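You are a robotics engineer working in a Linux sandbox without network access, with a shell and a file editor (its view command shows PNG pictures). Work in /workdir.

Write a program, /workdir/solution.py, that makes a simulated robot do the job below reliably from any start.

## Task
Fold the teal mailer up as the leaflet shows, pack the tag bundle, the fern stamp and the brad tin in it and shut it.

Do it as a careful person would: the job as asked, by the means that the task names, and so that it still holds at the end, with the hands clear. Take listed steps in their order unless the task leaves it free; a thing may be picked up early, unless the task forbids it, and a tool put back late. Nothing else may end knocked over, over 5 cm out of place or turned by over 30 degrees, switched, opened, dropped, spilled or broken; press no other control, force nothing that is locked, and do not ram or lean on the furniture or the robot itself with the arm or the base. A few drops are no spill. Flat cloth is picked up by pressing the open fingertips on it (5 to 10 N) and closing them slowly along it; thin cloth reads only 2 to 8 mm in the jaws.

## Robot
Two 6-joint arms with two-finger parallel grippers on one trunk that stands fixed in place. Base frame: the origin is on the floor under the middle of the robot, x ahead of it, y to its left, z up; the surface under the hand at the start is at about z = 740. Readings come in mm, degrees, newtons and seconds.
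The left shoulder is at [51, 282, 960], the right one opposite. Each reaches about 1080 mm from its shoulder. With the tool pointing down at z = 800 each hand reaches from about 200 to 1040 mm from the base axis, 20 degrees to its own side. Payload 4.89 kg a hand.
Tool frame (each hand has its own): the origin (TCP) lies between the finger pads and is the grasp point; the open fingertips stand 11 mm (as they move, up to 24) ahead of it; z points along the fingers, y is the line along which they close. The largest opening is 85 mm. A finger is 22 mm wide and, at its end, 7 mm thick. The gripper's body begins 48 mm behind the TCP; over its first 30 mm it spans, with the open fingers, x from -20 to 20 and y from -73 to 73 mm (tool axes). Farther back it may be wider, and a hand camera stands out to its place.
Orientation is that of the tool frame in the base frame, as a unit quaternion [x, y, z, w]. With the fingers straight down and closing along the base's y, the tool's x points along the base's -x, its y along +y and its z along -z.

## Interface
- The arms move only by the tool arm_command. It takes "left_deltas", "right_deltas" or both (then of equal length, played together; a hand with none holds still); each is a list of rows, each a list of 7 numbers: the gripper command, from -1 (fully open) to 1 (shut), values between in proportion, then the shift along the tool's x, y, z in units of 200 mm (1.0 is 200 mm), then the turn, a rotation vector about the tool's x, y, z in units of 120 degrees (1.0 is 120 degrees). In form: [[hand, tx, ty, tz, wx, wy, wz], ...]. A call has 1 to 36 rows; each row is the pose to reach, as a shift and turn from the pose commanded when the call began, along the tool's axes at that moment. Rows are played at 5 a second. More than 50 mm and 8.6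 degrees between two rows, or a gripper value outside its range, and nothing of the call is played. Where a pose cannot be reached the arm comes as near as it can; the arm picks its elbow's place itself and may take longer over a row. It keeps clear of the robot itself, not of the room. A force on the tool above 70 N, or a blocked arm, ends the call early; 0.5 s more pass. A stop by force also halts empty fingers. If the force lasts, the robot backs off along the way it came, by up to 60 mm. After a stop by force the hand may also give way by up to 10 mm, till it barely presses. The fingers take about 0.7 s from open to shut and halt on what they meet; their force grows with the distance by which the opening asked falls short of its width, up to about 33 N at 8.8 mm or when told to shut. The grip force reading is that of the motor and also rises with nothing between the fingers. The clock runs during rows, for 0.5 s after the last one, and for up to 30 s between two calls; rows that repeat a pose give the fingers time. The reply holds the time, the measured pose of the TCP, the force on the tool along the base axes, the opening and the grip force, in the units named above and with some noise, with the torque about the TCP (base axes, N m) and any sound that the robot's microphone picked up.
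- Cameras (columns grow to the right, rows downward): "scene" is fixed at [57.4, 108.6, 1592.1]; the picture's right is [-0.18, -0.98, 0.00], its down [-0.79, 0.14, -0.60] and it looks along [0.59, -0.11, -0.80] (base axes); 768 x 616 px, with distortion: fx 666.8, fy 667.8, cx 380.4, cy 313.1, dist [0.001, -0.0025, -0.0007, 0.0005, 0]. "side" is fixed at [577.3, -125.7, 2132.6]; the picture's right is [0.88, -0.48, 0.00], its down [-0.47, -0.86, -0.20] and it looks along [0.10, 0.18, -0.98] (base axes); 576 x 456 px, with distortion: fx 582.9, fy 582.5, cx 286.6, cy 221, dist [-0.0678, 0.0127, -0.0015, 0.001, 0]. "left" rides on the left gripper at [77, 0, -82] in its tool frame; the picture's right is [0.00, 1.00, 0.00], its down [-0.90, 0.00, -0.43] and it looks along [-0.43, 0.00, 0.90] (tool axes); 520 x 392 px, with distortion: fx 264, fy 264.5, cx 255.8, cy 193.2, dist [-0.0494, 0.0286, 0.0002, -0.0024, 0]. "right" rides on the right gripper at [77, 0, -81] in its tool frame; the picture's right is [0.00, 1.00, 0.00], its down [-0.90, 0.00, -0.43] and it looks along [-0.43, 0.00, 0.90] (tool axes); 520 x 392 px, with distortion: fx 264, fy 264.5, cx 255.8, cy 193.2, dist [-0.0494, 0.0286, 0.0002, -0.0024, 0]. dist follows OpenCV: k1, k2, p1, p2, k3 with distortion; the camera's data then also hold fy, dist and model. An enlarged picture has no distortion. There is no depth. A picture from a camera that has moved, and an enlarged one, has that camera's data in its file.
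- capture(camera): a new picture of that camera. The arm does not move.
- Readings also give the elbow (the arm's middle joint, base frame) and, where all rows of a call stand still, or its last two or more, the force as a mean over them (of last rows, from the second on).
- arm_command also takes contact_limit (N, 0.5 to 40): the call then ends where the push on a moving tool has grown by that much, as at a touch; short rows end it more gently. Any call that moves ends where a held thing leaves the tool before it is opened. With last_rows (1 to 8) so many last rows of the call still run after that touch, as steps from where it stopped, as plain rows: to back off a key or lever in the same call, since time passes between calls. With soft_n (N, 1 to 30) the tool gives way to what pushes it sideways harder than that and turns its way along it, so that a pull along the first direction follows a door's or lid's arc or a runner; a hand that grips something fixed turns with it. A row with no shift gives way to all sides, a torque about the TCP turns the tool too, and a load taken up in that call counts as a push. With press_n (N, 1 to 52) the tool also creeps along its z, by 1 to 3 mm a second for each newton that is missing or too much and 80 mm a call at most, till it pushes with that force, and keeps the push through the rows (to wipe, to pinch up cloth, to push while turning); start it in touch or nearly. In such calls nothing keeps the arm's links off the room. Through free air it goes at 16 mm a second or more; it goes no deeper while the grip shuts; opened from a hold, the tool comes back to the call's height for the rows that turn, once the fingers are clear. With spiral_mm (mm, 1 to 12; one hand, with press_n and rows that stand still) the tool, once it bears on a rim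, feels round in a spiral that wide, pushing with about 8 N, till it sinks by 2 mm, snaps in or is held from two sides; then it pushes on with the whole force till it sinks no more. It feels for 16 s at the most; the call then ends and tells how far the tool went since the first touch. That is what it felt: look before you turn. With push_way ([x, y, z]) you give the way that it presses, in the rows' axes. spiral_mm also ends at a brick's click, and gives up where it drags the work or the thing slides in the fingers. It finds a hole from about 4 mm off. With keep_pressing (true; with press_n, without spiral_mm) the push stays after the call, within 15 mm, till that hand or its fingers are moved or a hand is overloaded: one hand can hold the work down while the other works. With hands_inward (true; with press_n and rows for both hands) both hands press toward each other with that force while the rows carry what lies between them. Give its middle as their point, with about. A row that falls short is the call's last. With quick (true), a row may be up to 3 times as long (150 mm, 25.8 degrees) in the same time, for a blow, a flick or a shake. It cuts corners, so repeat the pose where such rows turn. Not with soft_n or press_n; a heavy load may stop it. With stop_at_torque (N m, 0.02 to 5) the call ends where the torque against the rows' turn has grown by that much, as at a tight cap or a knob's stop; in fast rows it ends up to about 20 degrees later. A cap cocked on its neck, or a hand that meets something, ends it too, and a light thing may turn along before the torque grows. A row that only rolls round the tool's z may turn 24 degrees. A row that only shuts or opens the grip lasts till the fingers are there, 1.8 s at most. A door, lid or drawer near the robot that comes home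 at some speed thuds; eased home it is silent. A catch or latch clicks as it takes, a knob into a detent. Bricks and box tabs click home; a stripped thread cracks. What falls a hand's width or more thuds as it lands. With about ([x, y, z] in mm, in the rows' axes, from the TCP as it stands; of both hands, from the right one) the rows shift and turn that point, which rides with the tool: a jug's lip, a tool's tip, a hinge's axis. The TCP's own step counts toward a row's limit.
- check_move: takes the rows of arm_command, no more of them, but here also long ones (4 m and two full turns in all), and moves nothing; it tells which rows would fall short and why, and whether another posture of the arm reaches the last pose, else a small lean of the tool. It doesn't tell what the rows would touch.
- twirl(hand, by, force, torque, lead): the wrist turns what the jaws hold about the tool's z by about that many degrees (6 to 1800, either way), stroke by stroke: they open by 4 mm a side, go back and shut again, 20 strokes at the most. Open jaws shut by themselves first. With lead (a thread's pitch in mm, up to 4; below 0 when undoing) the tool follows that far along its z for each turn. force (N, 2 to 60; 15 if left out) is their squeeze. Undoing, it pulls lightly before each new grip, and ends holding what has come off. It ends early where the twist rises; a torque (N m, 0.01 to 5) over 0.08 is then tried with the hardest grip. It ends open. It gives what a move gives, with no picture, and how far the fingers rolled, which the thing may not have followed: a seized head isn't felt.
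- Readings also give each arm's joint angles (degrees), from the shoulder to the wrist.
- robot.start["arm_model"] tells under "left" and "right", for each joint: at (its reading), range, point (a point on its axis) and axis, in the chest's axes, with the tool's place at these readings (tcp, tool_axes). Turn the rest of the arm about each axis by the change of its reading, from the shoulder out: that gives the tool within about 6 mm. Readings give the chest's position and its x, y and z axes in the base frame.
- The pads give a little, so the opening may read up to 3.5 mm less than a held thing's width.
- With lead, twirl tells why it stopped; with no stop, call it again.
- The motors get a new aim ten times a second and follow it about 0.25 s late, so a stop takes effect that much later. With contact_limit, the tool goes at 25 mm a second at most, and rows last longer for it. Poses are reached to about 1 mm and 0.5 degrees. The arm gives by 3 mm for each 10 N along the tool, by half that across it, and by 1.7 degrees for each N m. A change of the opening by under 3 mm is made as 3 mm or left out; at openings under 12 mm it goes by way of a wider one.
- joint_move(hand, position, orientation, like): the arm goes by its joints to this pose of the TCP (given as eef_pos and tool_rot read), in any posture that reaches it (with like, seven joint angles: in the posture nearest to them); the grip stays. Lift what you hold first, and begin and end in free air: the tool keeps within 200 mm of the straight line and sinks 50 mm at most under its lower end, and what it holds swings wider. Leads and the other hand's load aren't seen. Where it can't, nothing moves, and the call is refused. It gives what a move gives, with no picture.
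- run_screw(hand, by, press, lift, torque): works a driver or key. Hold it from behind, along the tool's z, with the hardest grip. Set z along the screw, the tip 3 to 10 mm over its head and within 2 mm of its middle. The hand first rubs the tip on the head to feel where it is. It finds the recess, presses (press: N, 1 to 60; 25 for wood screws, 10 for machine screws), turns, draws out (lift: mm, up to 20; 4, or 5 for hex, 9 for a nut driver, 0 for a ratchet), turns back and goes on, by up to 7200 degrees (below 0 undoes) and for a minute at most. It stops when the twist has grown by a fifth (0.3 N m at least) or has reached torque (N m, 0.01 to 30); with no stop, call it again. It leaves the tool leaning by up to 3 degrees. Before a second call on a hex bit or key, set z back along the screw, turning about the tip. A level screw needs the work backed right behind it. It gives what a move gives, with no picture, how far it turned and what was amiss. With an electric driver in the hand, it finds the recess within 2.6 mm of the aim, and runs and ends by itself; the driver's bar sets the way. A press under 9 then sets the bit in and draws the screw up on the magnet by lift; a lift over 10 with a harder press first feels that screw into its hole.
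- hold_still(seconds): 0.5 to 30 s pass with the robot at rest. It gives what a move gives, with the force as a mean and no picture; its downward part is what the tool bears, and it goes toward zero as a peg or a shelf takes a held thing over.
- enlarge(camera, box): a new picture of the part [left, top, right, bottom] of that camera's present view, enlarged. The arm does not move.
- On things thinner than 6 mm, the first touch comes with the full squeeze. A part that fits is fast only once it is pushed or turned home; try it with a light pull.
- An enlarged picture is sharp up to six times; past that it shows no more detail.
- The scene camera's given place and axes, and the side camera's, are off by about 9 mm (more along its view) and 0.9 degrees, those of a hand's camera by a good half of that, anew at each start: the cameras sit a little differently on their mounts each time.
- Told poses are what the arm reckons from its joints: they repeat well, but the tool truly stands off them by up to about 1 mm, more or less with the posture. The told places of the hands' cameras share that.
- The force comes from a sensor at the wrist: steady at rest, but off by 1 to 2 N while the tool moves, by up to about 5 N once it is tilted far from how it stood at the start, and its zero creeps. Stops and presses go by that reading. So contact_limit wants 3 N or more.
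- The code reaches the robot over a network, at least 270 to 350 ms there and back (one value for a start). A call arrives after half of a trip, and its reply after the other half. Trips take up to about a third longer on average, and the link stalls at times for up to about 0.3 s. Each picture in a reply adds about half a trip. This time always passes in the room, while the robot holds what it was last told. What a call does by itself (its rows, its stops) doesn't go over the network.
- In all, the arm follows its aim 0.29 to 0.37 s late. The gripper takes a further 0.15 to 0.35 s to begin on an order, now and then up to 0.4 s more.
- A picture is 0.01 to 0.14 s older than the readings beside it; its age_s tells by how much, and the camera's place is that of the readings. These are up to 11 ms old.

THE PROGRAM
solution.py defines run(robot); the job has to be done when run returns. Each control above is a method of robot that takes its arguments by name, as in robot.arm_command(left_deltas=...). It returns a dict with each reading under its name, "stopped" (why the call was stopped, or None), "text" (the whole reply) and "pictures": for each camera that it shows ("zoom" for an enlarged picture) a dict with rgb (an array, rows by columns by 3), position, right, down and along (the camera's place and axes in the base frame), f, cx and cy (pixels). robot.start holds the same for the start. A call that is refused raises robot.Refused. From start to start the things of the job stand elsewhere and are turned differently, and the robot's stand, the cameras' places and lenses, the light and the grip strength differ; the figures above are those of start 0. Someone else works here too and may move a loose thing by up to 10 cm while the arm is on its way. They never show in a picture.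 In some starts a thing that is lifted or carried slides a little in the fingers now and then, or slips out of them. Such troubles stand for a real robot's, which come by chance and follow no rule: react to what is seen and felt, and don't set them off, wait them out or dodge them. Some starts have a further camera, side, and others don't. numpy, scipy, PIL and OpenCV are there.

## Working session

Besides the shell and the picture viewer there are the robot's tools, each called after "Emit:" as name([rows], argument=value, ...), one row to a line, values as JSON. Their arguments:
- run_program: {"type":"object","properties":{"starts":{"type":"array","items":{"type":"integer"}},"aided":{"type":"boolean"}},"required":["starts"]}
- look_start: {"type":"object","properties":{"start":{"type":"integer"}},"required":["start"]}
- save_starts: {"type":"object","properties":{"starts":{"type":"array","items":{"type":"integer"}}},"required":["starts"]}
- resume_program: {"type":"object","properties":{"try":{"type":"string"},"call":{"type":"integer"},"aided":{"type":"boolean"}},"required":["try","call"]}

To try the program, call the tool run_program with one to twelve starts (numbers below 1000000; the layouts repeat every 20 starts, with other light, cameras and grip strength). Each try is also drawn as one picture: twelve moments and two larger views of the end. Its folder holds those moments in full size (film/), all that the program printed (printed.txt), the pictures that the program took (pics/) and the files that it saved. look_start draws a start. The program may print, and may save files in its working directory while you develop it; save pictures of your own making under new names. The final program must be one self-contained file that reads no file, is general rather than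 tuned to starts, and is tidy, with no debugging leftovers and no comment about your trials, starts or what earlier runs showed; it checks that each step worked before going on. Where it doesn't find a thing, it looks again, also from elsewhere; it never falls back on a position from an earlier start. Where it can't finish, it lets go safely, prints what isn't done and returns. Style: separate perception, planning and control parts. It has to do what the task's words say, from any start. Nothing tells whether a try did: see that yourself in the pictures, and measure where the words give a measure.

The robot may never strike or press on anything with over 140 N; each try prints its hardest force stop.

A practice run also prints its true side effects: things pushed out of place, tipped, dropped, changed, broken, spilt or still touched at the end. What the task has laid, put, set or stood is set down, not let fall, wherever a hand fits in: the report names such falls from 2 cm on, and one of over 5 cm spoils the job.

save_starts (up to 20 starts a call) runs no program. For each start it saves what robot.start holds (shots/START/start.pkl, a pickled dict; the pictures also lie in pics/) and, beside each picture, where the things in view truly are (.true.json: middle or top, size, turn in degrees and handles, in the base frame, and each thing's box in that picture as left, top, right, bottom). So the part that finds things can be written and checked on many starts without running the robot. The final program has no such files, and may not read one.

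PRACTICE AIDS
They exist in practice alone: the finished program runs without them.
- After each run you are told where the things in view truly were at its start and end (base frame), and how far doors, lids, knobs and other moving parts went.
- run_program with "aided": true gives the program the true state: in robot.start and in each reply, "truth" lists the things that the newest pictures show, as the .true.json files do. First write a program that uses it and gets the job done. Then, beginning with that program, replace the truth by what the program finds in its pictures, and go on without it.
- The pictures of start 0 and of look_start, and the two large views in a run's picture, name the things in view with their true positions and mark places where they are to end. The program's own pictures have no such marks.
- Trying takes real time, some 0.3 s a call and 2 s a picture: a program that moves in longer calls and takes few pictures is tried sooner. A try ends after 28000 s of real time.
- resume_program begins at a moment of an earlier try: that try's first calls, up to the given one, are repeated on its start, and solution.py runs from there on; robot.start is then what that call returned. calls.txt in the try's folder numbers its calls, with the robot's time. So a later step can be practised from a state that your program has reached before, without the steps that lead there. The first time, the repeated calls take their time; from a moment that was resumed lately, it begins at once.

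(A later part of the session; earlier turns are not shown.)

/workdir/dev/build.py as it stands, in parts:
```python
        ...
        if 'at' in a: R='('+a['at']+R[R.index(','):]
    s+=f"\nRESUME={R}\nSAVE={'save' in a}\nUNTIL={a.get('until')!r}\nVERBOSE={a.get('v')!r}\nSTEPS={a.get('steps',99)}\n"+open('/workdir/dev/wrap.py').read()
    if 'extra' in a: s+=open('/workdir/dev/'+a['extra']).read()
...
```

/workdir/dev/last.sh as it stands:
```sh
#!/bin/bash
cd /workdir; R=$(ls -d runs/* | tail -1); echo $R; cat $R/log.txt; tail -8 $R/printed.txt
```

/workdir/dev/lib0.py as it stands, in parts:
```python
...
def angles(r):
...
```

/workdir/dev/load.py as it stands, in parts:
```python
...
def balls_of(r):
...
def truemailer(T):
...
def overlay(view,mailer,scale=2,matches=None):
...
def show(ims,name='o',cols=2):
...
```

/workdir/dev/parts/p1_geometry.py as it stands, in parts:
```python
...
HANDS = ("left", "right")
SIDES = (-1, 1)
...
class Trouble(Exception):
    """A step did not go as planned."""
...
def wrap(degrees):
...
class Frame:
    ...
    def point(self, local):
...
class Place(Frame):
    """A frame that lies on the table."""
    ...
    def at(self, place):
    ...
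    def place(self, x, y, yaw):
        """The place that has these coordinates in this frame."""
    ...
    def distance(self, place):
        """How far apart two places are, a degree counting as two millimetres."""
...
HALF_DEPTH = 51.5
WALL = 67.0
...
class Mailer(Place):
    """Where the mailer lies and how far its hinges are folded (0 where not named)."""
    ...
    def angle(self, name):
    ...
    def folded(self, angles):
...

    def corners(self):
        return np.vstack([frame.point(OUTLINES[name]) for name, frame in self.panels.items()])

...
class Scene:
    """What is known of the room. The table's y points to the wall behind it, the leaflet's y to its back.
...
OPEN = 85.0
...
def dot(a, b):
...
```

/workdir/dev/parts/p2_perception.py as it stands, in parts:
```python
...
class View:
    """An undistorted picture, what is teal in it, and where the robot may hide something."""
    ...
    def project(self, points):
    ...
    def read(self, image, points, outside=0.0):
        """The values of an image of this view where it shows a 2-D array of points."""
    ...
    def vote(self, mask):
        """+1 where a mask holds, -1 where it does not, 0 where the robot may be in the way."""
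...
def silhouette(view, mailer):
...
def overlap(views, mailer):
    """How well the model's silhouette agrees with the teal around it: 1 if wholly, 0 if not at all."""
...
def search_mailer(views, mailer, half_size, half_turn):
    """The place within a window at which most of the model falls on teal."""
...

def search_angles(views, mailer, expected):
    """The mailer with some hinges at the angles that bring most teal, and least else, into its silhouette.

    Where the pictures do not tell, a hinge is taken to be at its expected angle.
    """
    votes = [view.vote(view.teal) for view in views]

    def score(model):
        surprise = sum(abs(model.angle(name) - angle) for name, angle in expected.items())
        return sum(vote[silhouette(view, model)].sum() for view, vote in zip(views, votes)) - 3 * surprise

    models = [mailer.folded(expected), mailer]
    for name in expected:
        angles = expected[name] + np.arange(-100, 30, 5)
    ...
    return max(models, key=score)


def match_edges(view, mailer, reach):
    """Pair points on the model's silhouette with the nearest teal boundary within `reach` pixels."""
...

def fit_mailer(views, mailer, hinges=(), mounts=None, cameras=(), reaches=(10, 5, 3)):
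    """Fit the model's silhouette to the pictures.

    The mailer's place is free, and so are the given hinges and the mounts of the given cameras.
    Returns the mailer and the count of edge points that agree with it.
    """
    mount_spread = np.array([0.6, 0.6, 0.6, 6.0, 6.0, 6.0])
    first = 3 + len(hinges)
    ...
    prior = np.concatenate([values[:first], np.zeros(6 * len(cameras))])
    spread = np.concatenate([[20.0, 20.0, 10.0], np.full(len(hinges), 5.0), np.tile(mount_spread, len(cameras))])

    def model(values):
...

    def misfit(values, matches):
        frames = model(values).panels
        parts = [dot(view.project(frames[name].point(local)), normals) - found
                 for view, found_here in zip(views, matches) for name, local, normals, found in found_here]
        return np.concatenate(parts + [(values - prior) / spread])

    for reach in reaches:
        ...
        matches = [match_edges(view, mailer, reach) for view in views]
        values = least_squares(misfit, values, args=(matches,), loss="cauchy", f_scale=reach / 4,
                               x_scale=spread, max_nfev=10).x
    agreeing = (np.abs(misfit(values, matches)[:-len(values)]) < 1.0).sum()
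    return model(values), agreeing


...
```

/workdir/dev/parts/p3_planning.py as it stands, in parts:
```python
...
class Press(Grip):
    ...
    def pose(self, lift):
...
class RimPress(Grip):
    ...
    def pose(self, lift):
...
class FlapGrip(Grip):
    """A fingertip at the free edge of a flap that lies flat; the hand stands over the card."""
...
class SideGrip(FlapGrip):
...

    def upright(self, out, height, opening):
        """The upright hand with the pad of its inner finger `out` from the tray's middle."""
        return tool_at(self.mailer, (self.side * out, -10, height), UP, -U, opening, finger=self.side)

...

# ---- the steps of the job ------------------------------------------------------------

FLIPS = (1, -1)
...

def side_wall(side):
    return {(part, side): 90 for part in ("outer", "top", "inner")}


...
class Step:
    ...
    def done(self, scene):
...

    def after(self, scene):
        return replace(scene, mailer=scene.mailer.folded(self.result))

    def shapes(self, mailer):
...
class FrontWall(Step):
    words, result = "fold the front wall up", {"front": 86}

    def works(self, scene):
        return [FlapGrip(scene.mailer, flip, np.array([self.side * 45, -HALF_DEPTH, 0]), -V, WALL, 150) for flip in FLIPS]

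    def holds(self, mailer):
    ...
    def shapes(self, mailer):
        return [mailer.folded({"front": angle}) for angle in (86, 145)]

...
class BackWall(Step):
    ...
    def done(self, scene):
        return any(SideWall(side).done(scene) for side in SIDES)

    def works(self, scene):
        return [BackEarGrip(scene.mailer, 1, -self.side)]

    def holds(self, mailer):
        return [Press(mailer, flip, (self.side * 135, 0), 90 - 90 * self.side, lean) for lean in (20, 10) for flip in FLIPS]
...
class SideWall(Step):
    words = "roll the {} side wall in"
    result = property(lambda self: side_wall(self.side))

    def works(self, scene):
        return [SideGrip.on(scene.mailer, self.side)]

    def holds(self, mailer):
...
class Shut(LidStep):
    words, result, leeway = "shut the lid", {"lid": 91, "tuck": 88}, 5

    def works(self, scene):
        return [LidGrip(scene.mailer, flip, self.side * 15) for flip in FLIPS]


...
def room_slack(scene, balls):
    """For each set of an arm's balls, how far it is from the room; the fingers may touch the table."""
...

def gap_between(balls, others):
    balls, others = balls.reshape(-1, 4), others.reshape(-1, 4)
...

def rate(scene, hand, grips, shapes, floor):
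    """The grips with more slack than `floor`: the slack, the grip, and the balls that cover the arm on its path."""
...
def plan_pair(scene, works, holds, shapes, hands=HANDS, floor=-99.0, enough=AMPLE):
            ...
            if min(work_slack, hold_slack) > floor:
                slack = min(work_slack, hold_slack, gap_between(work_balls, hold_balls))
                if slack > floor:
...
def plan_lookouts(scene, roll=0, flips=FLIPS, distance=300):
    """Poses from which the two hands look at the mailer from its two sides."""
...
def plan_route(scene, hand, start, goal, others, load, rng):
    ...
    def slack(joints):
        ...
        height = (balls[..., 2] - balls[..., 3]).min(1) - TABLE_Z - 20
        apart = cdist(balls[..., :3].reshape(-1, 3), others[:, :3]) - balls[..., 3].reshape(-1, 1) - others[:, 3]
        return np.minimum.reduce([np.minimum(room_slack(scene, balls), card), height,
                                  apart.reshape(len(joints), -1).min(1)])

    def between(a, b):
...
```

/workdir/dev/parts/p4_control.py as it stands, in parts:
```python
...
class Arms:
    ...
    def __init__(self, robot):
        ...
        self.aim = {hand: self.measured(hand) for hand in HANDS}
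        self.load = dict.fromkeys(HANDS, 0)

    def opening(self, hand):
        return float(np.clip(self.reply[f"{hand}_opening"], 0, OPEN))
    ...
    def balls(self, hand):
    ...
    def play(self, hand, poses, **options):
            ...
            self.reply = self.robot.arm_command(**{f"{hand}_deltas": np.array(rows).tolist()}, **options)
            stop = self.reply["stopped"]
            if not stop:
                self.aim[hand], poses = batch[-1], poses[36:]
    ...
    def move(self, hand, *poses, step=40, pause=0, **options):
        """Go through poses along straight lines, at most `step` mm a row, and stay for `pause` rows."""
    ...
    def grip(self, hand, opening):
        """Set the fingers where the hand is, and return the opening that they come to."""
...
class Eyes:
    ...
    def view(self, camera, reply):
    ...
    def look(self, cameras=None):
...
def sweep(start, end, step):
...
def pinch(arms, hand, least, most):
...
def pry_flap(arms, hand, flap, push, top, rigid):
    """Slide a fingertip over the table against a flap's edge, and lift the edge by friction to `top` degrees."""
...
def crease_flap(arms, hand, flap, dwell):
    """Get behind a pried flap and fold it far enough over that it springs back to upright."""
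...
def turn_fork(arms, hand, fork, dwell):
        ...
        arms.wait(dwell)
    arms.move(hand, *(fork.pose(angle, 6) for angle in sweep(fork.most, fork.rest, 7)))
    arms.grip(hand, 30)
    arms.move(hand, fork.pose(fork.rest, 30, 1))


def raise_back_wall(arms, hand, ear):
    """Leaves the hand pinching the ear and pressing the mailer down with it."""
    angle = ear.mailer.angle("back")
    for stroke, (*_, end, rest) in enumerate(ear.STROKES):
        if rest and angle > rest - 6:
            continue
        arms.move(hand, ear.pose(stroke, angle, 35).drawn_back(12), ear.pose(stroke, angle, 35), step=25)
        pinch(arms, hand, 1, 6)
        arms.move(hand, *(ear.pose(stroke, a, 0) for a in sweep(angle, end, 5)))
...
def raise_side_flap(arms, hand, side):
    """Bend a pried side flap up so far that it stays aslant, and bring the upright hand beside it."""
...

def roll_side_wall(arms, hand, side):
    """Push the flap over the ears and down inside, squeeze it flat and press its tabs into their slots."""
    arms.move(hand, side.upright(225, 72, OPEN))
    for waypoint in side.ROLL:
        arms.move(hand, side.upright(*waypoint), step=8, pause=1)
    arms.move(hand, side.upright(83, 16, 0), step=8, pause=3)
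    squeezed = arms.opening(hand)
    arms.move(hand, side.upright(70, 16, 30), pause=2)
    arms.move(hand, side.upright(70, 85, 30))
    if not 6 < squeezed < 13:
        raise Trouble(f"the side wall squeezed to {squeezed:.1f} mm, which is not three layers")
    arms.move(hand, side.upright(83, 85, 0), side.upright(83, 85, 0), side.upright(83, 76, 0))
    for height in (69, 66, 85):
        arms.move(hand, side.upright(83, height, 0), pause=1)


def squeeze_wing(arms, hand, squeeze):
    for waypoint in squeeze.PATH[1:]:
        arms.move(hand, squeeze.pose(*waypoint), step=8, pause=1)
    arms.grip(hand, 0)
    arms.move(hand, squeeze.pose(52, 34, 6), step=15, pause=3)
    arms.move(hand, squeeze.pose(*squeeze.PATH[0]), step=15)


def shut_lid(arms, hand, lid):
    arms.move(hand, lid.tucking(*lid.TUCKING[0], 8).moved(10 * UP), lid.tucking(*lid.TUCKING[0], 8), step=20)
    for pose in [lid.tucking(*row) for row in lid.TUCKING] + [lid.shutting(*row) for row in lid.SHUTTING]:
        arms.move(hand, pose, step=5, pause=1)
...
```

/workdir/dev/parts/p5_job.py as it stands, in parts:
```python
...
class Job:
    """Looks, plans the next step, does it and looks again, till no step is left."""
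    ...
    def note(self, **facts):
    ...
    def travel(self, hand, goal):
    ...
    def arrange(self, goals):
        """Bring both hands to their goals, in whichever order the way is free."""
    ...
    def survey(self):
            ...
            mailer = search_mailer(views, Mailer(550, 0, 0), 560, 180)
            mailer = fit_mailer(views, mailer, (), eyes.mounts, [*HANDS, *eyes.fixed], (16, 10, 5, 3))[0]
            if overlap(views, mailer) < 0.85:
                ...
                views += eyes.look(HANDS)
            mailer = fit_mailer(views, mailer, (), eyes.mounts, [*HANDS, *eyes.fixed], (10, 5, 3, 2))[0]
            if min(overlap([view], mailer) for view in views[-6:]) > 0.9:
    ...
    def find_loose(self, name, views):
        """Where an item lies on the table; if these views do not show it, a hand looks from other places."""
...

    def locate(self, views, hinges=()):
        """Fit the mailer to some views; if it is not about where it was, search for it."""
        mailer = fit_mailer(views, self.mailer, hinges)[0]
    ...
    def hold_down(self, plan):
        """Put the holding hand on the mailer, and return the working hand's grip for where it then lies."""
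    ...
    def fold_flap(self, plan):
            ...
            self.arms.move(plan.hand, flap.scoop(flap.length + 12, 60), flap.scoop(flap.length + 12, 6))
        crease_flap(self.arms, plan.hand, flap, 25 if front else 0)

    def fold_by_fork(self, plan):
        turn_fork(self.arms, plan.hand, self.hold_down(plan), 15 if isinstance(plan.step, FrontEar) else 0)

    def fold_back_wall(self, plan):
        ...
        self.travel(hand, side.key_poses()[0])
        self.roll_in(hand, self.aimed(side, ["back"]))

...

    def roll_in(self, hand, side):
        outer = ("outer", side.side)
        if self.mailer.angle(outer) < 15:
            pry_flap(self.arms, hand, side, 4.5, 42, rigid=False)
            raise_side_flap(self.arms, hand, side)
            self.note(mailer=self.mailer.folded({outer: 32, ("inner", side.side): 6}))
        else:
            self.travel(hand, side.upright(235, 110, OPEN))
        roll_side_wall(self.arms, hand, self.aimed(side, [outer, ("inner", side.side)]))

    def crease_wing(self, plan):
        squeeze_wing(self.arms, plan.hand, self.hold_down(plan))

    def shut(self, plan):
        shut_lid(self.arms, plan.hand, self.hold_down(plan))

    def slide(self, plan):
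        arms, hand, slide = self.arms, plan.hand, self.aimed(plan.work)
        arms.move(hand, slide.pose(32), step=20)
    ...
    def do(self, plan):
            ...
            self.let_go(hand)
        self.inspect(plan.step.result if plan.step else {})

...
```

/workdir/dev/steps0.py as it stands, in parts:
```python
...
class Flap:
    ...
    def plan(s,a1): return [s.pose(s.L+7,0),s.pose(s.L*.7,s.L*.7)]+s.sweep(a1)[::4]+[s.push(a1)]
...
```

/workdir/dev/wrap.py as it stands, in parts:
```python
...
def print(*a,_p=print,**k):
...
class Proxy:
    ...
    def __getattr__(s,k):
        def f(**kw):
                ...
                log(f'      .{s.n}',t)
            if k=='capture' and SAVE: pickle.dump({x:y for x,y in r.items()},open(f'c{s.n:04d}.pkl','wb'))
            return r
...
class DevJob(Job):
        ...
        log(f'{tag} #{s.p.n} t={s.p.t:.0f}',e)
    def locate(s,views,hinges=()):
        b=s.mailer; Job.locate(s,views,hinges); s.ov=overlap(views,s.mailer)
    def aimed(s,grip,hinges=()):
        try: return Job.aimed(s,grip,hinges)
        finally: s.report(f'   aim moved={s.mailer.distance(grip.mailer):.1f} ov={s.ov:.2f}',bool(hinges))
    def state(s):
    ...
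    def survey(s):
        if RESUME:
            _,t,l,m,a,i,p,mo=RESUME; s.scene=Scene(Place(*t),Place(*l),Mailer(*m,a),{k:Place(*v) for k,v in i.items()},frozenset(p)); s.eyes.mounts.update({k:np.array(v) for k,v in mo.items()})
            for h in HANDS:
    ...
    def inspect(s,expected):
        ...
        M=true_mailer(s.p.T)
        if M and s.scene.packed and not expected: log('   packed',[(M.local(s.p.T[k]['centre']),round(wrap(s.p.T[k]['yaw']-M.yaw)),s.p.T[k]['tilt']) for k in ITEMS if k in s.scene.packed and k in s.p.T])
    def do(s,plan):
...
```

```bash
cd /workdir; cat > tmp/ed.py <<'E'
import glob
def sub(part,old,new,count=1):
    f=glob.glob(f'/workdir/dev/parts/p{part}_*.py')[0] if isinstance(part,int) else part
    s=open(f).read()
    assert s.count(old)==count,(s.count(old),old[:80])
    open(f,'w').write(s.replace(old,new))
def between(part,a,b,new):
    f=glob.glob(f'/workdir/dev/parts/p{part}_*.py')[0]
    s=open(f).read(); assert s.count(a)==1,(s.count(a),a); i=s.index(a); j=s.index(b,i+len(a)) if b else len(s)
    open(f,'w').write(s[:i]+new+s[j:])
E
cp -r dev/parts tmp/parts_043; python3 - <<'E'
import sys; sys.path.insert(0,'tmp')
from ed import *
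# arm-arm margin
between(3,"def gap_between(","def rate(",'''def gaps_from(balls, others):
    """For each set of an arm's balls, how far it is from where the robot would stop it for the other arm."""
    flat, others = balls.reshape(-1, 4), others.reshape(-1, 4)
    gaps = cdist(flat[:, :3], others[:, :3]) - 1.25 * (flat[:, 3:] + others[:, 3])
    return gaps.reshape(len(balls), -1).min(1)


''')
sub(3,"gap_between(work_balls, hold_balls))","gaps_from(work_balls, hold_balls).min() + 10)")
sub(3,"""        apart = cdist(balls[..., :3].reshape(-1, 3), others[:, :3]) - balls[..., 3].reshape(-1, 1) - others[:, 3]
        return np.minimum.reduce([np.minimum(room_slack(scene, balls), card), height,
                                  apart.reshape(len(joints), -1).min(1)])
""","""        return np.minimum.reduce([np.minimum(room_slack(scene, balls), card), height, gaps_from(balls, others)])
""")
# steps
sub(3,'''def side_wall(side):
    return {(part, side): 90 for part in ("outer", "top", "inner")}
''','''FLAT, RAISED, SPRUNG, LOCKED = (0, 0, 0), (33, 4, 6), (50, 40, 68), (90, 90, 90)


def side_wall(side, shape=LOCKED):
    return {(part, side): angle for part, angle in zip(("outer", "top", "inner"), shape)}
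''')
sub(3,'''    def after(self, scene):
        return replace(scene, mailer=scene.mailer.folded(self.result))
''','''    def outcomes(self):
        """The angles that the step may leave, the intended ones first."""
        return [self.result] + [{name: short} for name, angle in self.result.items() for short in range(0, angle, 6)]

    def after(self, scene):
        return replace(scene, mailer=scene.mailer.folded(self.outcomes()[0]))
''')
sub(3,'''    words, result = "fold the front wall up", {"front": 86}

    def works(self, scene):
        return [FlapGrip(scene.mailer, flip, np.array([self.side * 45, -HALF_DEPTH, 0]), -V, WALL, 150) for flip in FLIPS]
''','''    words, result = "fold the front wall up", {"front": 88}

    def outcomes(self):
        """Folding the wall far over bends its ears back."""
        return [{**self.result, **{("front ear", side): -15 for side in SIDES}}] + super().outcomes()

    def works(self, scene):
        return [FlapGrip(scene.mailer, flip, np.array([self.side * 45, -HALF_DEPTH, 0]), -V, WALL, 157) for flip in FLIPS]
''')
sub(3,"for angle in (86, 145)]","for angle in (88, 145)]")
sub(3,'''        return any(SideWall(side).done(scene) for side in SIDES)
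''','''        return any(SideWall(side).done(scene) for side in SIDES)

    def outcomes(self):
        return [self.result] + [{"back": back, **side_wall(self.side, shape)}
                                for back in range(0, 90, 8) for shape in (FLAT, RAISED, SPRUNG)]
''')
sub(3,'''    result = property(lambda self: side_wall(self.side))
''','''    result = property(lambda self: side_wall(self.side))

    def outcomes(self):
        return [side_wall(self.side, shape) for shape in (LOCKED, FLAT, RAISED, SPRUNG)]
''')
sub(3,'''    words, result, leeway = "shut the lid", {"lid": 91, "tuck": 88}, 5
''','''    words, result, leeway = "shut the lid", {"lid": 91, "tuck": 88}, 5

    def outcomes(self):
        return [self.result] + [{"lid": lid, "tuck": tuck} for lid in range(0, 90, 5) for tuck in (35, 60, 88)]
''')
# perception
between(2,"def search_angles(","def match_edges(",'''def likeliest(views, models):
    """The model with most teal, and least else, in its silhouette; where the pictures do not tell, the first."""
    votes = [view.vote(view.teal) for view in views]
    scores = [sum(vote[silhouette(view, model)].sum() for view, vote in zip(views, votes)) for model in models]
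    scores[0] += 150
    return models[np.argmax(scores)]


''')
sub(1,'''    def corners(self):''','''    def loose_hinges(self):
        """The hinges that are bent and not held by a finished side wall."""
        held = [(part, side) for side in SIDES if self.angle(("outer", side)) > 80
                for part in ("outer", "top", "inner", "front ear", "back ear")]
        return [name for name, angle in self.angles.items() if abs(angle) > 3 and name not in held]

    def corners(self):''')
sub(2,'''def fit_mailer(views, mailer, hinges=(), mounts=None, cameras=(), reaches=(10, 5, 3)):
    """Fit the model's silhouette to the pictures.

    The mailer's place is free, and so are the given hinges and the mounts of the given cameras.
    Returns the mailer and the count of edge points that agree with it.
    """
''','''def fit_mailer(views, mailer, mounts=None, cameras=(), reaches=(10, 5, 3)):
    """Fit the model's silhouette to the pictures by its place, its loose hinges and the mounts of some cameras."""
    hinges = mailer.loose_hinges()
''')
sub(2,'''    agreeing = (np.abs(misfit(values, matches)[:-len(values)]) < 1.0).sum()
    return model(values), agreeing
''','''    return model(values)
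''')
# control
sub(4,"        self.load = dict.fromkeys(HANDS, 0)\n","        self.load = dict.fromkeys(HANDS, 0)\n        self.clicks = 0\n")
sub(4,'''            stop = self.reply["stopped"]
''','''            self.clicks += "click" in self.reply["text"]
            stop = self.reply["stopped"]
''')
sub(4,'''    arms.move(hand, *(fork.pose(angle, 6) for angle in sweep(fork.most, fork.rest, 7)))
    arms.grip(hand, 30)
''','''    arms.move(hand, *(fork.pose(angle, 6) for angle in sweep(fork.most, fork.rest, 7)))


def right_front_wall(arms, hand, fork):
    """Tip the front wall in by its ear: over an ear that stands askew a side wall does not lock."""
    pinch(arms, hand, 1, 6)
    tipped = replace(fork, mailer=fork.mailer.folded({"front": fork.mailer.angle("front") + 9}))
    arms.move(hand, tipped.pose(fork.rest, 0), step=2, pause=10)


def leave_fork(arms, hand, fork):
    arms.grip(hand, 30)
''')
between(4,"def roll_side_wall(","def squeeze_wing(",'''def roll_side_wall(arms, hand, side):
    """Push the flap over the ears and down inside, and squeeze it flat."""
    arms.move(hand, side.upright(225, 72, OPEN))
    for waypoint in side.ROLL:
        arms.move(hand, side.upright(*waypoint), step=8, pause=1)
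    arms.move(hand, side.upright(83, 16, 0), step=8, pause=3)
    squeezed = arms.opening(hand)
    arms.move(hand, side.upright(70, 16, 30), pause=2)
    arms.move(hand, side.upright(70, 85, 30))
    if not 6 < squeezed < 13:
        raise Trouble(f"the side wall squeezed to {squeezed:.1f} mm, which is not three layers")


def seat_side_wall(arms, hand, side):
    """Press on the wall's top, so that its tab goes into the slot."""
    arms.move(hand, side.upright(83, 85, 0), side.upright(83, 85, 0), side.upright(83, 76, 0))
    for height in (69, 65, 85):
        arms.move(hand, side.upright(83, height, 0), pause=1)


def nudge_front_wall(arms, hand, side):
    """Push the front wall upright from outside."""
    for v, height in ((-80, 85), (-80, 50), (-61, 50), (-80, 50), (-80, 85)):
        arms.move(hand, side.upright(70, height, 0, v), step=12, pause=2)


''')
sub(3,'''    def upright(self, out, height, opening):''','''    def upright(self, out, height, opening, v=-10):''')
sub(3,"(self.side * out, -10, height)","(self.side * out, v, height)")
# job
sub(5,"mailer = fit_mailer(views, mailer, (), eyes.mounts, [*HANDS, *eyes.fixed], (16, 10, 5, 3))[0]","mailer = fit_mailer(views, mailer, eyes.mounts, [*HANDS, *eyes.fixed], (16, 10, 5, 3))")
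sub(5,"mailer = fit_mailer(views, mailer, (), eyes.mounts, [*HANDS, *eyes.fixed], (10, 5, 3, 2))[0]","mailer = fit_mailer(views, mailer, eyes.mounts, [*HANDS, *eyes.fixed], (10, 5, 3, 2))")
between(5,"    def locate(","    # ---- the steps",'''    def locate(self, views):
        """Fit the mailer to some views; if it is not about where it was, search for it."""
        mailer = fit_mailer(views, self.mailer)
        if overlap(views, mailer) < 0.88:
            found = fit_mailer(views, search_mailer(views, self.mailer, 144, 48))
            mailer = max(mailer, found, key=lambda model: overlap(views, model))
        self.note(mailer=mailer)

    def inspect(self, outcomes):
        """Look the work over from both sides; `outcomes` lists the angles that the last step may have left."""
        self.arrange(plan_lookouts(self.scene))
        views = self.eyes.look()
        self.note(mailer=likeliest(views, [self.mailer.folded(angles) for angles in outcomes]))
        self.locate(views)
        for name in self.scene.items:
            self.find_loose(name, views)

    def aimed(self, grip):
        """Look again from close by, and set a grip to where the mailer now lies."""
        self.locate(self.eyes.look())
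        if self.mailer.distance(grip.mailer) > 25:
            raise Trouble("the mailer has moved")
        return replace(grip, mailer=self.mailer)

''')
sub(5,"crease_flap(self.arms, plan.hand, flap, 25 if front else 0)","crease_flap(self.arms, plan.hand, flap, 15 if front else 0)")
sub(5,'''        turn_fork(self.arms, plan.hand, self.hold_down(plan), 15 if isinstance(plan.step, FrontEar) else 0)
''','''        fork, ear = self.hold_down(plan), isinstance(plan.step, FrontEar)
        turn_fork(self.arms, plan.hand, fork, 15 if ear else 0)
        if ear:
            right_front_wall(self.arms, plan.hand, fork)
        leave_fork(self.arms, plan.hand, fork)
''')
sub(5,'self.aimed(side, ["back"])','self.aimed(side)')
between(5,"    def roll_in(","    def crease_wing(",'''    def roll_in(self, hand, side):
        arms, clicks = self.arms, self.arms.clicks
        if self.mailer.angle(("outer", side.side)) < 15:
            pry_flap(arms, hand, side, 4.5, 42, rigid=False)
            raise_side_flap(arms, hand, side)
            self.note(mailer=self.mailer.folded(side_wall(side.side, RAISED)))
        else:
            self.travel(hand, side.upright(235, 110, OPEN))
        side = self.aimed(side)
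        roll_side_wall(arms, hand, side)
        seat_side_wall(arms, hand, side)
        if arms.clicks == clicks:
            nudge_front_wall(arms, hand, side)
            seat_side_wall(arms, hand, side)
        if arms.clicks == clicks:
            raise Trouble("the side wall's tab did not click home")

''')
sub(5,"self.inspect(plan.step.result if plan.step else {})","self.inspect(plan.step.outcomes() if plan.step else [{}])")
w='/workdir/dev/wrap.py'
sub(w,"""    def locate(s,views,hinges=()):
        b=s.mailer; Job.locate(s,views,hinges)""","""    def locate(s,views):
        b=s.mailer; Job.locate(s,views)""")
sub(w,"""    def aimed(s,grip,hinges=()):
        try: return Job.aimed(s,grip,hinges)""","""    def aimed(s,grip):
        try: return Job.aimed(s,grip)""")
sub(w,"bool(hinges))","isinstance(grip,(SideGrip,LidGrip)))")
sub(w,"if M and s.scene.packed and not expected:","if M and 'pack' in s.doing:")
E
python3 dev/build.py run=043 call=99 save v='side wall|front ear'; cat tmp/t13.py | head -30
```

```text
exec(open('/workdir/tmp/t11.py').read().split("def steps")[0])
for n in map(int,sys.argv[1:]):
    sc=scene_of(n); t=time.time(); rng=np.random.default_rng(0); o=[]
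    for i in range(30):
        if not due_stages(sc): break
        p=plan_next(sc,rng)
        if p.slack<BARE: o.append('FAIL '+str(due_stages(sc)[0][0])+f' {p.slack:.0f}'); break
        if p.step is None:
            sc=replace(sc,mailer=sc.mailer.at(p.work.places[-1])); l=sc.table.local(sc.mailer.origin)
            o.append(f'[{l[0]+435:.0f},{l[1]+265:.0f},{wrap(sc.mailer.yaw-sc.table.yaw):.0f}]')
        else:
            sc=p.step.after(sc); o.append(''.join(c for c in type(p.step).__name__ if c.isupper())+('+' if p.step.side>0 else '-')+p.hand[0]+('' if p.slack>=GOOD else f'({p.slack:.0f})'))
    print(n,' '.join(o),round(time.time()-t),'s',flush=True)
```

Emit:
resume_program(try="043_start13", call=99, aided=true)

```text
start 13: the program ran to its end; ended at 926 s after 218 calls; force stops 0; side effects: none; picture: runs/049_start13/film.png
truly, at the start (base frame, mm): teal mailer middle [580.0, 102.0, 741.0], turned -42.0 degrees; tag bundle middle [836.0, -73.0, 748.0], turned -153.0 degrees; teal mailer inside top [583.0, 105.0, 743.0], turned -42.0 degrees; fern stamp middle [654.0, -94.0, 748.0], turned 26.0 degrees; brad tin middle [746.0, -175.0, 748.0], turned 73.0 degrees; teal mailer left outer wall middle [489.0, 183.0, 741.0], turned to -0.0 degrees (shut 90.0, open 0.0); teal mailer left back ear middle [556.0, 236.0, 741.0], turned to 0.0 degrees (shut 90.0, open 0.0); teal mailer left wall top middle [462.0, 208.0, 741.0], turned to -0.0 degrees (shut 90.0, open 0.0); teal mailer back wall middle [637.0, 165.0, 741.0], turned to -0.0 degrees (shut 90.0, open 0.0); teal mailer left front ear middle [444.0, 112.0, 741.0], turned to -0.0 degrees (shut 90.0, open 0.0); teal mailer left inner wall middle [435.0, 232.0,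 741.0], turned to -0.0 degrees (shut 90.0, open 0.0); teal mailer right front ear middle [604.0, -32.0, 741.0], turned to -0.0 degrees (shut 90.0, open 0.0); teal mailer front wall middle [524.0, 39.0, 741.0], turned to 0.0 degrees (shut 90.0, open 0.0); teal mailer left lid wing middle [617.0, 295.0, 741.0], turned to 0.0 degrees (shut 90.0, open 0.0); teal mailer right inner wall middle [725.0, -28.0, 741.0], turned to -0.0 degrees (shut 90.0, open 0.0); teal mailer lid middle [693.0, 227.0, 741.0], turned to -0.0 degrees (shut 90.0, open 0.0)
truly, at the end (base frame, mm): teal mailer middle [571.0, 162.0, 741.0], turned -50.0 degrees; tag bundle middle [836.0, -73.0, 748.0], turned -153.0 degrees; teal mailer inside top [574.0, 164.0, 743.0], turned -50.0 degrees; fern stamp middle [654.0, -94.0, 748.0], turned 26.0 degrees; brad tin middle [746.0, -175.0, 748.0], turned 73.0 degrees; teal mailer tuck flap middle [612.0, 196.0, 938.0], turned to -0.0 degrees (shut 90.0, open 0.0); teal mailer right lid wing middle [676.0, 117.0, 858.0], turned to 0.1 degrees (shut 90.0, open 0.0); teal mailer left lid wing middle [547.0, 274.0, 858.0], turned to 0.1 degrees (shut 90.0, open 0.0); teal mailer lid middle [612.0, 195.0, 858.0], turned to 0.0 degrees (shut 90.0, open 0.0); teal mailer right wall top middle [626.0, 96.0, 809.0], turned to 89.2 degrees (shut 90.0, open 0.0); teal mailer right inner wall middle [623.0, 99.0, 776.0], turned to 90.1 degrees (shut 90.0, open 0.0); teal mailer right outer wall middle [628.0, 94.0, 775.0], turned to 89.6 degrees (shut 90.0, open 0.0); teal mailer right back ear middle [648.0, 115.0, 774.0], turned to 89.4 degrees (shut 90.0, open 0.0); teal mailer front wall middle [531.0, 129.0, 775.0], turned to 89.8 degrees (shut 90.0,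 open 0.0); teal mailer left front ear middle [494.0, 210.0, 774.0], turned to 86.5 degrees (shut 90.0, open 0.0); teal mailer left back ear middle [539.0, 246.0, 774.0], turned to 88.6 degrees (shut 90.0, open 0.0)
truly, parts that move: teal mailer left outer wall turns from 90 (shut) to 0 (open) degrees: -0 at the start, -0 to 0.7 on the way, 0 at the end; teal mailer left back ear turns from 90 (shut) to 0 (open) degrees: 0 at the start, 0 to 168.4 on the way, 88.6 at the end; teal mailer left wall top turns from 90 (shut) to 0 (open) degrees: -0 at the start, -0 to -0 on the way, 0 at the end; teal mailer back wall turns from 90 (shut) to 0 (open) degrees: -0 at the start, -0.3 to 89.6 on the way, 89.4 at the end; teal mailer left front ear turns from 90 (shut) to 0 (open) degrees: -0 at the start, -41.9 to 145.5 on the way, 86.5 at the end; teal mailer left inner wall turns from 90 (shut) to 0 (open) degrees: -0 at the start, -0 to -0 on the way, -0 at the end; teal mailer right front ear turns from 90 (shut) to 0 (open) degrees: -0 at the start, -41.9 to 148.1 on the way, 89.5 at the end; teal mailer front wall turns from 90 (shut) to 0 (open) degrees: 0 at the start, 0 to 150.4 on the way, 89.8 at the end
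ENDED Lost('there is no room for the next step')
```

```bash
cd /workdir; dev/last.sh | grep -v "^      \.\|left the tool" | cut -c1-200
```

```text
runs/049_start13
fold the front wall up [right slack 30] #99 real=0
   aim moved=0.7 ov=0.97 #105 t=375 err [-0.9  0.2] 0.1 
   aim moved=0.8 ov=0.98 #110 t=381 err [-1.1  0.2] 0.1 
  inspect ov=0.93 #134 t=457 err [-0.8 -0.4] -0.1 F=91/90 feL=-23/-22 feR=-22/-22 beR=91/89
fold the right front ear in [right slack 30] #134 real=53
   aim moved=0.5 ov=0.98 #139 t=470 err [-0.4 -0.4] -0.1 
   aim moved=0.9 ov=0.98 #144 t=476 err [-0.7 -0.1] -0.3 
  inspect ov=0.93 #161 t=534 err [-0.7 -0.7] -0.1 F=91/90 feL=-24/-22 feR=87/88 beR=91/89
fold the left front ear in [right slack 30] #161 real=100
   aim moved=0.4 ov=0.97 #166 t=550 err [-0.9 -0.5] -0.1 
   aim moved=0.7 ov=0.95 #171 t=556 err [-1.1 -0.3] -0.1 
   #181 right hand out of reach, approached as far as the arm can: row 5 (row 5: the arm would meet the other arm; short by 5.0 mm and 0.0 degrees)
      gap 37.4 6 22 [-0.6, 41.3, 0.0, 91.2, 100.3, 75.3, -157.9] [49.5, 43.3, 0.0, 58.6, 100.6, 90.3, -9.6]
  inspect ov=0.93 #188 t=614 err [-0.6 -0.5] -0.1 F=91/90 feL=88/87 feR=87/88 beR=90/89
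crease the left back ear [left slack 30] #188 real=145
   aim moved=1.2 ov=0.97 #194 t=635 err [-1.2  0.3] -0.2 
   aim moved=1.4 ov=0.97 #199 t=641 err [-1.2  0.7] -0.1 
  inspect ov=0.92 #222 t=700 err [-0.8 -0.7] -0.2 F=91/90 feL=87/87 beL=89/89 feR=86/88 beR=89/89
raise the back wall and roll a side wall in [left slack 28] #222 real=189
   aim moved=0.5 ov=0.97 #228 t=718 err [-0.8 -0.6] -0.4 
   aim moved=0.8 ov=0.96 #233 t=724 err [-1.  -0.4] -0.4 
   aim moved=2.4 ov=0.97 #255 t=773 err [-0.4  0.8] -0.3 F=120/90 B=86/86 feL=87/88 beL=89/90 feR=88/88 beR=83/89
   aim moved=3.9 ov=0.98 #272 t=804 err [-2.   0.3] -0.4 F=123/90 B=87/87 feL=87/88 beL=91/90 feR=88/88 beR=85/89 oR=30/34 tR=3/6 iR=5/4
   #290 heard: click
  inspect ov=0.89 #302 t=876 err [-0.8 -0.2] 0.3 F=94/89 B=91/90 feL=89/87 beL=191/89 feR=88/89 beR=85/89 oR=90/90 tR=90/89 iR=90/90
slide to [-154.  -103.3   -5.4] [left slack 30] #302 real=326
   aim moved=5.4 ov=0.95 #307 t=896 err [-0.4  3.3] 1.3 
  inspect ov=0.88 #317 t=924 err [-0.  -1.3] -0.1 F=91/90 B=90/89 feL=90/86 beL=-43/89 feR=88/90 beR=85/89 oR=90/90 tR=90/89 iR=90/90
ENDED Lost('there is no room for the next step')

ENDED Lost('there is no room for the next step')
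```

```bash
cd /workdir; python3 - <<'E'
import sys; sys.path.insert(0,'tmp')
from ed import *
sub(3,"""    gaps = cdist(flat[:, :3], others[:, :3]) - 1.25 * (flat[:, 3:] + others[:, 3])
""","""    radii, other_radii = (np.maximum(some[:, 3], 1.8 * some[:, 3] - 24) for some in (flat, others))
    gaps = cdist(flat[:, :3], others[:, :3]) - radii[:, None] - other_radii
""")
sub(3,".min() + 10)",".min())")
sub(3,'''{("front ear", side): -15 for''','''{("front ear", side): -20 for''')
sub(3,'{"front": 88}','{"front": 89}')
sub(3,"WALL, 157)","WALL, 156)")
sub(2,"np.full(len(hinges), 5.0)","np.ones(len(hinges))")
sub(2,'''    def misfit(values, matches):
        frames = model(values).panels
        parts = [dot(view.project(frames[name].point(local)), normals) - found
                 for view, found_here in zip(views, matches) for name, local, normals, found in found_here]
        return np.concatenate(parts + [(values - prior) / spread])
''','''    def misfit(values, matches, scale):
        frames = model(values).panels
        errors = [dot(view.project(frames[name].point(local)), normals) - found
                  for view, found_here in zip(views, matches) for name, local, normals, found in found_here]
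        tamed = [np.sign(error) * scale * np.sqrt(np.log1p((error / scale) ** 2)) for error in errors]
        return np.concatenate(tamed + [(values - prior) / spread])
''')
sub(2,'''        values = least_squares(misfit, values, args=(matches,), loss="cauchy", f_scale=reach / 4,
                               x_scale=spread, max_nfev=10).x
''','''        values = least_squares(misfit, values, args=(matches, reach / 4), x_scale=spread, max_nfev=10).x
''')
sub(5,'''    def locate(self, views):
        """Fit the mailer to some views; if it is not about where it was, search for it."""''','''    def locate(self, views, hinges=()):
        """Measure the mailer's place and some of its hinges; if it is not about where it was, search for it."""''')
sub(5,'''        self.note(mailer=mailer)

    def inspect''','''        self.note(mailer=self.mailer.at(mailer).folded({name: mailer.angle(name) for name in hinges}))

    def inspect''')
sub(5,'''        self.locate(views)
        for name''','''        self.locate(views, outcomes[0])
        for name''')
w='/workdir/dev/wrap.py'
sub(w,"""    def locate(s,views):
        b=s.mailer; Job.locate(s,views)""","""    def locate(s,views,hinges=()):
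        b=s.mailer; Job.locate(s,views,hinges)""")
E
cat > tmp/t20.py <<'E'
exec(open('/workdir/dev/load.py').read())
def state(run,call):
    d=glob.glob(f'/workdir/runs/{run}_*')[0]
    _,t,l,m,a,i,p,mo=eval([l for l in open(d+'/states.txt') if l.startswith(f'({call},')][-1])
    return Scene(Place(*t),Place(*l),Mailer(*m,a),{k:Place(*v) for k,v in i.items()},frozenset(p)),{k:np.array(v) for k,v in mo.items()}
def views_at(run,call,mounts,n=4):
    d=glob.glob(f'/workdir/runs/{run}_*')[0]; V_=[];T={}
    for c in range(call-n+1,call+1):
        if not os.path.exists(f'{d}/c{c:04d}.pkl'): continue
        r=pickle.load(open(f'{d}/c{c:04d}.pkl','rb'))
        for cam,p in r['pictures'].items(): V_.append(View(cam,p,balls_of(r),mounts))
        t=r.get('truth',[]); t=t['things'] if isinstance(t,dict) else t
        T.update({x['name']:x for x in t})
    return V_,T
def short(n): return n[0].upper() if isinstance(n,str) else ''.join(w[0] for w in n[0].split())+'LR'[n[1]>0]
def cmp(m,M): return f"err {M.local(m.origin)[:2]} {wrap(m.yaw-M.yaw):.2f} "+' '.join(f'{short(n)}={m.angle(n):.0f}/{M.angles.get(n,np.nan):.0f}' for n in m.angles if abs(m.angle(n))>2)
E
cat > tmp/t21.py <<'E'
exec(open('/workdir/tmp/t20.py').read())
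sc,mo=state('049',222)
ims=[]
for c,ang in ((222,{}),(233,{}),(255,{'back':88}),(272,{'back':88,**side_wall(1,RAISED)}),(302,{'back':90,**side_wall(1)}),(307,{'back':90,**side_wall(1)}),(317,{'back':90,**side_wall(1)})):
    vs,T=views_at('049',c,mo,3 if c not in(222,302,317) else 4); M=truemailer(T)
    m0=sc.mailer.folded(ang).at(M.place(1,-1,.3)); t=time.time(); m=fit_mailer(vs,m0)
    print(c,[v.camera for v in vs],cmp(m,M),round(overlap(vs,m),2),round(time.time()-t,1))
    if c in(272,302): ims+=[overlay(v,m,1.5) for v in vs if v.camera in HANDS]
show(ims)
E
python3 tmp/t21.py
```

```text
Traceback (most recent call last):
  File "/workdir/tmp/t21.py", line 5, in <module>
    vs,T=views_at('049',c,mo,3 if c not in(222,302,317) else 4); M=truemailer(T)
         ~~~~~~~~^^^^^^^^^^^^^^^^^^^^^^^^^^^^^^^^^^^^^^^^^^^^^^
  File "<string>", line 11, in views_at
  File "<string>", line 12, in balls_of
KeyError: 'left_joint angles'
```

```bash
cd /workdir; python3 -c "
import pickle
r=pickle.load(open('runs/049_start13/c0222.pkl','rb')); print(r.keys()); print(r['text'][:600])"; python3 - <<'E'
import sys; sys.path.insert(0,'/workdir/tmp')
from ed import *
w='/workdir/dev/wrap.py'
sub(w,"s.eyes.mounts.update({k:np.array(v) for k,v in mo.items()})","s.eyes.mounts.update({k:np.array(v) for k,v in mo.items()}); s.eyes.fixed=[k for k in mo if k not in HANDS]")
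sub(w,"pickle.dump({x:y for x,y in r.items()},","pickle.dump({**s.job.arms.reply,**r},")
E
```

```text
dict_keys(['stopped', 'text', 'taken', 'truth', 'pictures'])
taken
```

```bash
cd /workdir; python3 dev/build.py run=049 call=222 save v='pack|shut'; (for k in "0 1 2 3 4" "5 6 7 8 9" "10 11 12 13 14" "15 16 17 18 19"; do python3 tmp/t13.py $k > tmp/plan_${k%% *}.txt 2>&1 & done) ; nproc
```

```text
2
```

Emit:
resume_program(try="049_start13", call=222, aided=true)

```text
start 13: the program ran to its end; ended at 1679 s after 427 calls; force stops 0; side effects: none; picture: runs/050_start13/film.png
truly, at the start (base frame, mm): teal mailer middle [580.0, 102.0, 741.0], turned -42.0 degrees; tag bundle middle [836.0, -73.0, 748.0], turned -153.0 degrees; teal mailer inside top [583.0, 105.0, 743.0], turned -42.0 degrees; fern stamp middle [654.0, -94.0, 748.0], turned 26.0 degrees; brad tin middle [746.0, -175.0, 748.0], turned 73.0 degrees; teal mailer left outer wall middle [489.0, 183.0, 741.0], turned to -0.0 degrees (shut 90.0, open 0.0); teal mailer left back ear middle [556.0, 236.0, 741.0], turned to 0.0 degrees (shut 90.0, open 0.0); teal mailer left wall top middle [462.0, 208.0, 741.0], turned to -0.0 degrees (shut 90.0, open 0.0); teal mailer back wall middle [637.0, 165.0, 741.0], turned to -0.0 degrees (shut 90.0, open 0.0); teal mailer left front ear middle [444.0, 112.0, 741.0], turned to -0.0 degrees (shut 90.0, open 0.0); teal mailer left inner wall middle [435.0, 232.0, 741.0], turned to -0.0 degrees (shut 90.0, open 0.0); teal mailer right front ear middle [604.0, -32.0, 741.0], turned to -0.0 degrees (shut 90.0, open 0.0); teal mailer front wall middle [524.0, 39.0, 741.0], turned to 0.0 degrees (shut 90.0, open 0.0); teal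 mailer left lid wing middle [617.0, 295.0, 741.0], turned to 0.0 degrees (shut 90.0, open 0.0); teal mailer right inner wall middle [725.0, -28.0, 741.0], turned to -0.0 degrees (shut 90.0, open 0.0); teal mailer lid middle [693.0, 227.0, 741.0], turned to -0.0 degrees (shut 90.0, open 0.0)
truly, at the end (base frame, mm): teal mailer middle [599.0, 162.0, 741.0], turned -61.0 degrees; tag bundle middle [624.0, 120.0, 751.0], turned -148.0 degrees; teal mailer left wall top middle [558.0, 237.0, 809.0], turned to 87.5 degrees (shut 90.0, open 0.0); teal mailer right wall top middle [640.0, 87.0, 809.0], turned to 87.5 degrees (shut 90.0, open 0.0); teal mailer left lid wing middle [562.0, 226.0, 792.0], turned to 97.5 degrees (shut 90.0, open 0.0); teal mailer lid middle [600.0, 162.0, 816.0], turned to 80.7 degrees (shut 90.0, open 0.0); teal mailer right lid wing middle [631.0, 98.0, 792.0], turned to 103.4 degrees (shut 90.0, open 0.0); teal mailer left outer wall middle [556.0, 240.0, 775.0], turned to 89.6 degrees (shut 90.0, open 0.0); teal mailer right outer wall middle [641.0, 84.0, 775.0], turned to 89.6 degrees (shut 90.0, open 0.0); teal mailer right inner wall middle [638.0, 90.0, 776.0], turned to 91.8 degrees (shut 90.0, open 0.0); teal mailer left front ear middle [532.0, 223.0, 774.0], turned to 89.4 degrees (shut 90.0, open 0.0); teal mailer tuck flap middle [556.0, 139.0, 793.0], turned to 97.8 degrees (shut 90.0, open 0.0); teal mailer front wall middle [553.0, 137.0, 775.0], turned to 89.3 degrees (shut 90.0, open 0.0); teal mailer back wall middle [644.0, 186.0, 775.0], turned to 91.0 degrees (shut 90.0, open 0.0)
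truly, parts that move: teal mailer left outer wall turns from 90 (shut) to 0 (open) degrees: -0 at the start, -0 to 90.4 on the way, 89.6 at the end; teal mailer left back ear turns from 90 (shut) to 0 (open) degrees: 0 at the start, 0 to 168.4 on the way, 89.5 at the end; teal mailer left wall top turns from 90 (shut) to 0 (open) degrees: -0 at the start, -0 to 98 on the way, 87.5 at the end; teal mailer back wall turns from 90 (shut) to 0 (open) degrees: -0 at the start, -0.3 to 91.1 on the way, 91 at the end; teal mailer left front ear turns from 90 (shut) to 0 (open) degrees: -0 at the start, -41.9 to 145.5 on the way, 89.4 at the end; teal mailer left inner wall turns from 90 (shut) to 0 (open) degrees: -0 at the start, -0 to 109.3 on the way, 91.9 at the end; teal mailer right front ear turns from 90 (shut) to 0 (open) degrees: -0 at the start, -41.9 to 148.1 on the way, 89.5 at the end; teal mailer front wall turns from 90 (shut) to 0 (open) degrees: 0 at the start, 0 to 150.4 on the way, 89.3 at the end
DONE
```

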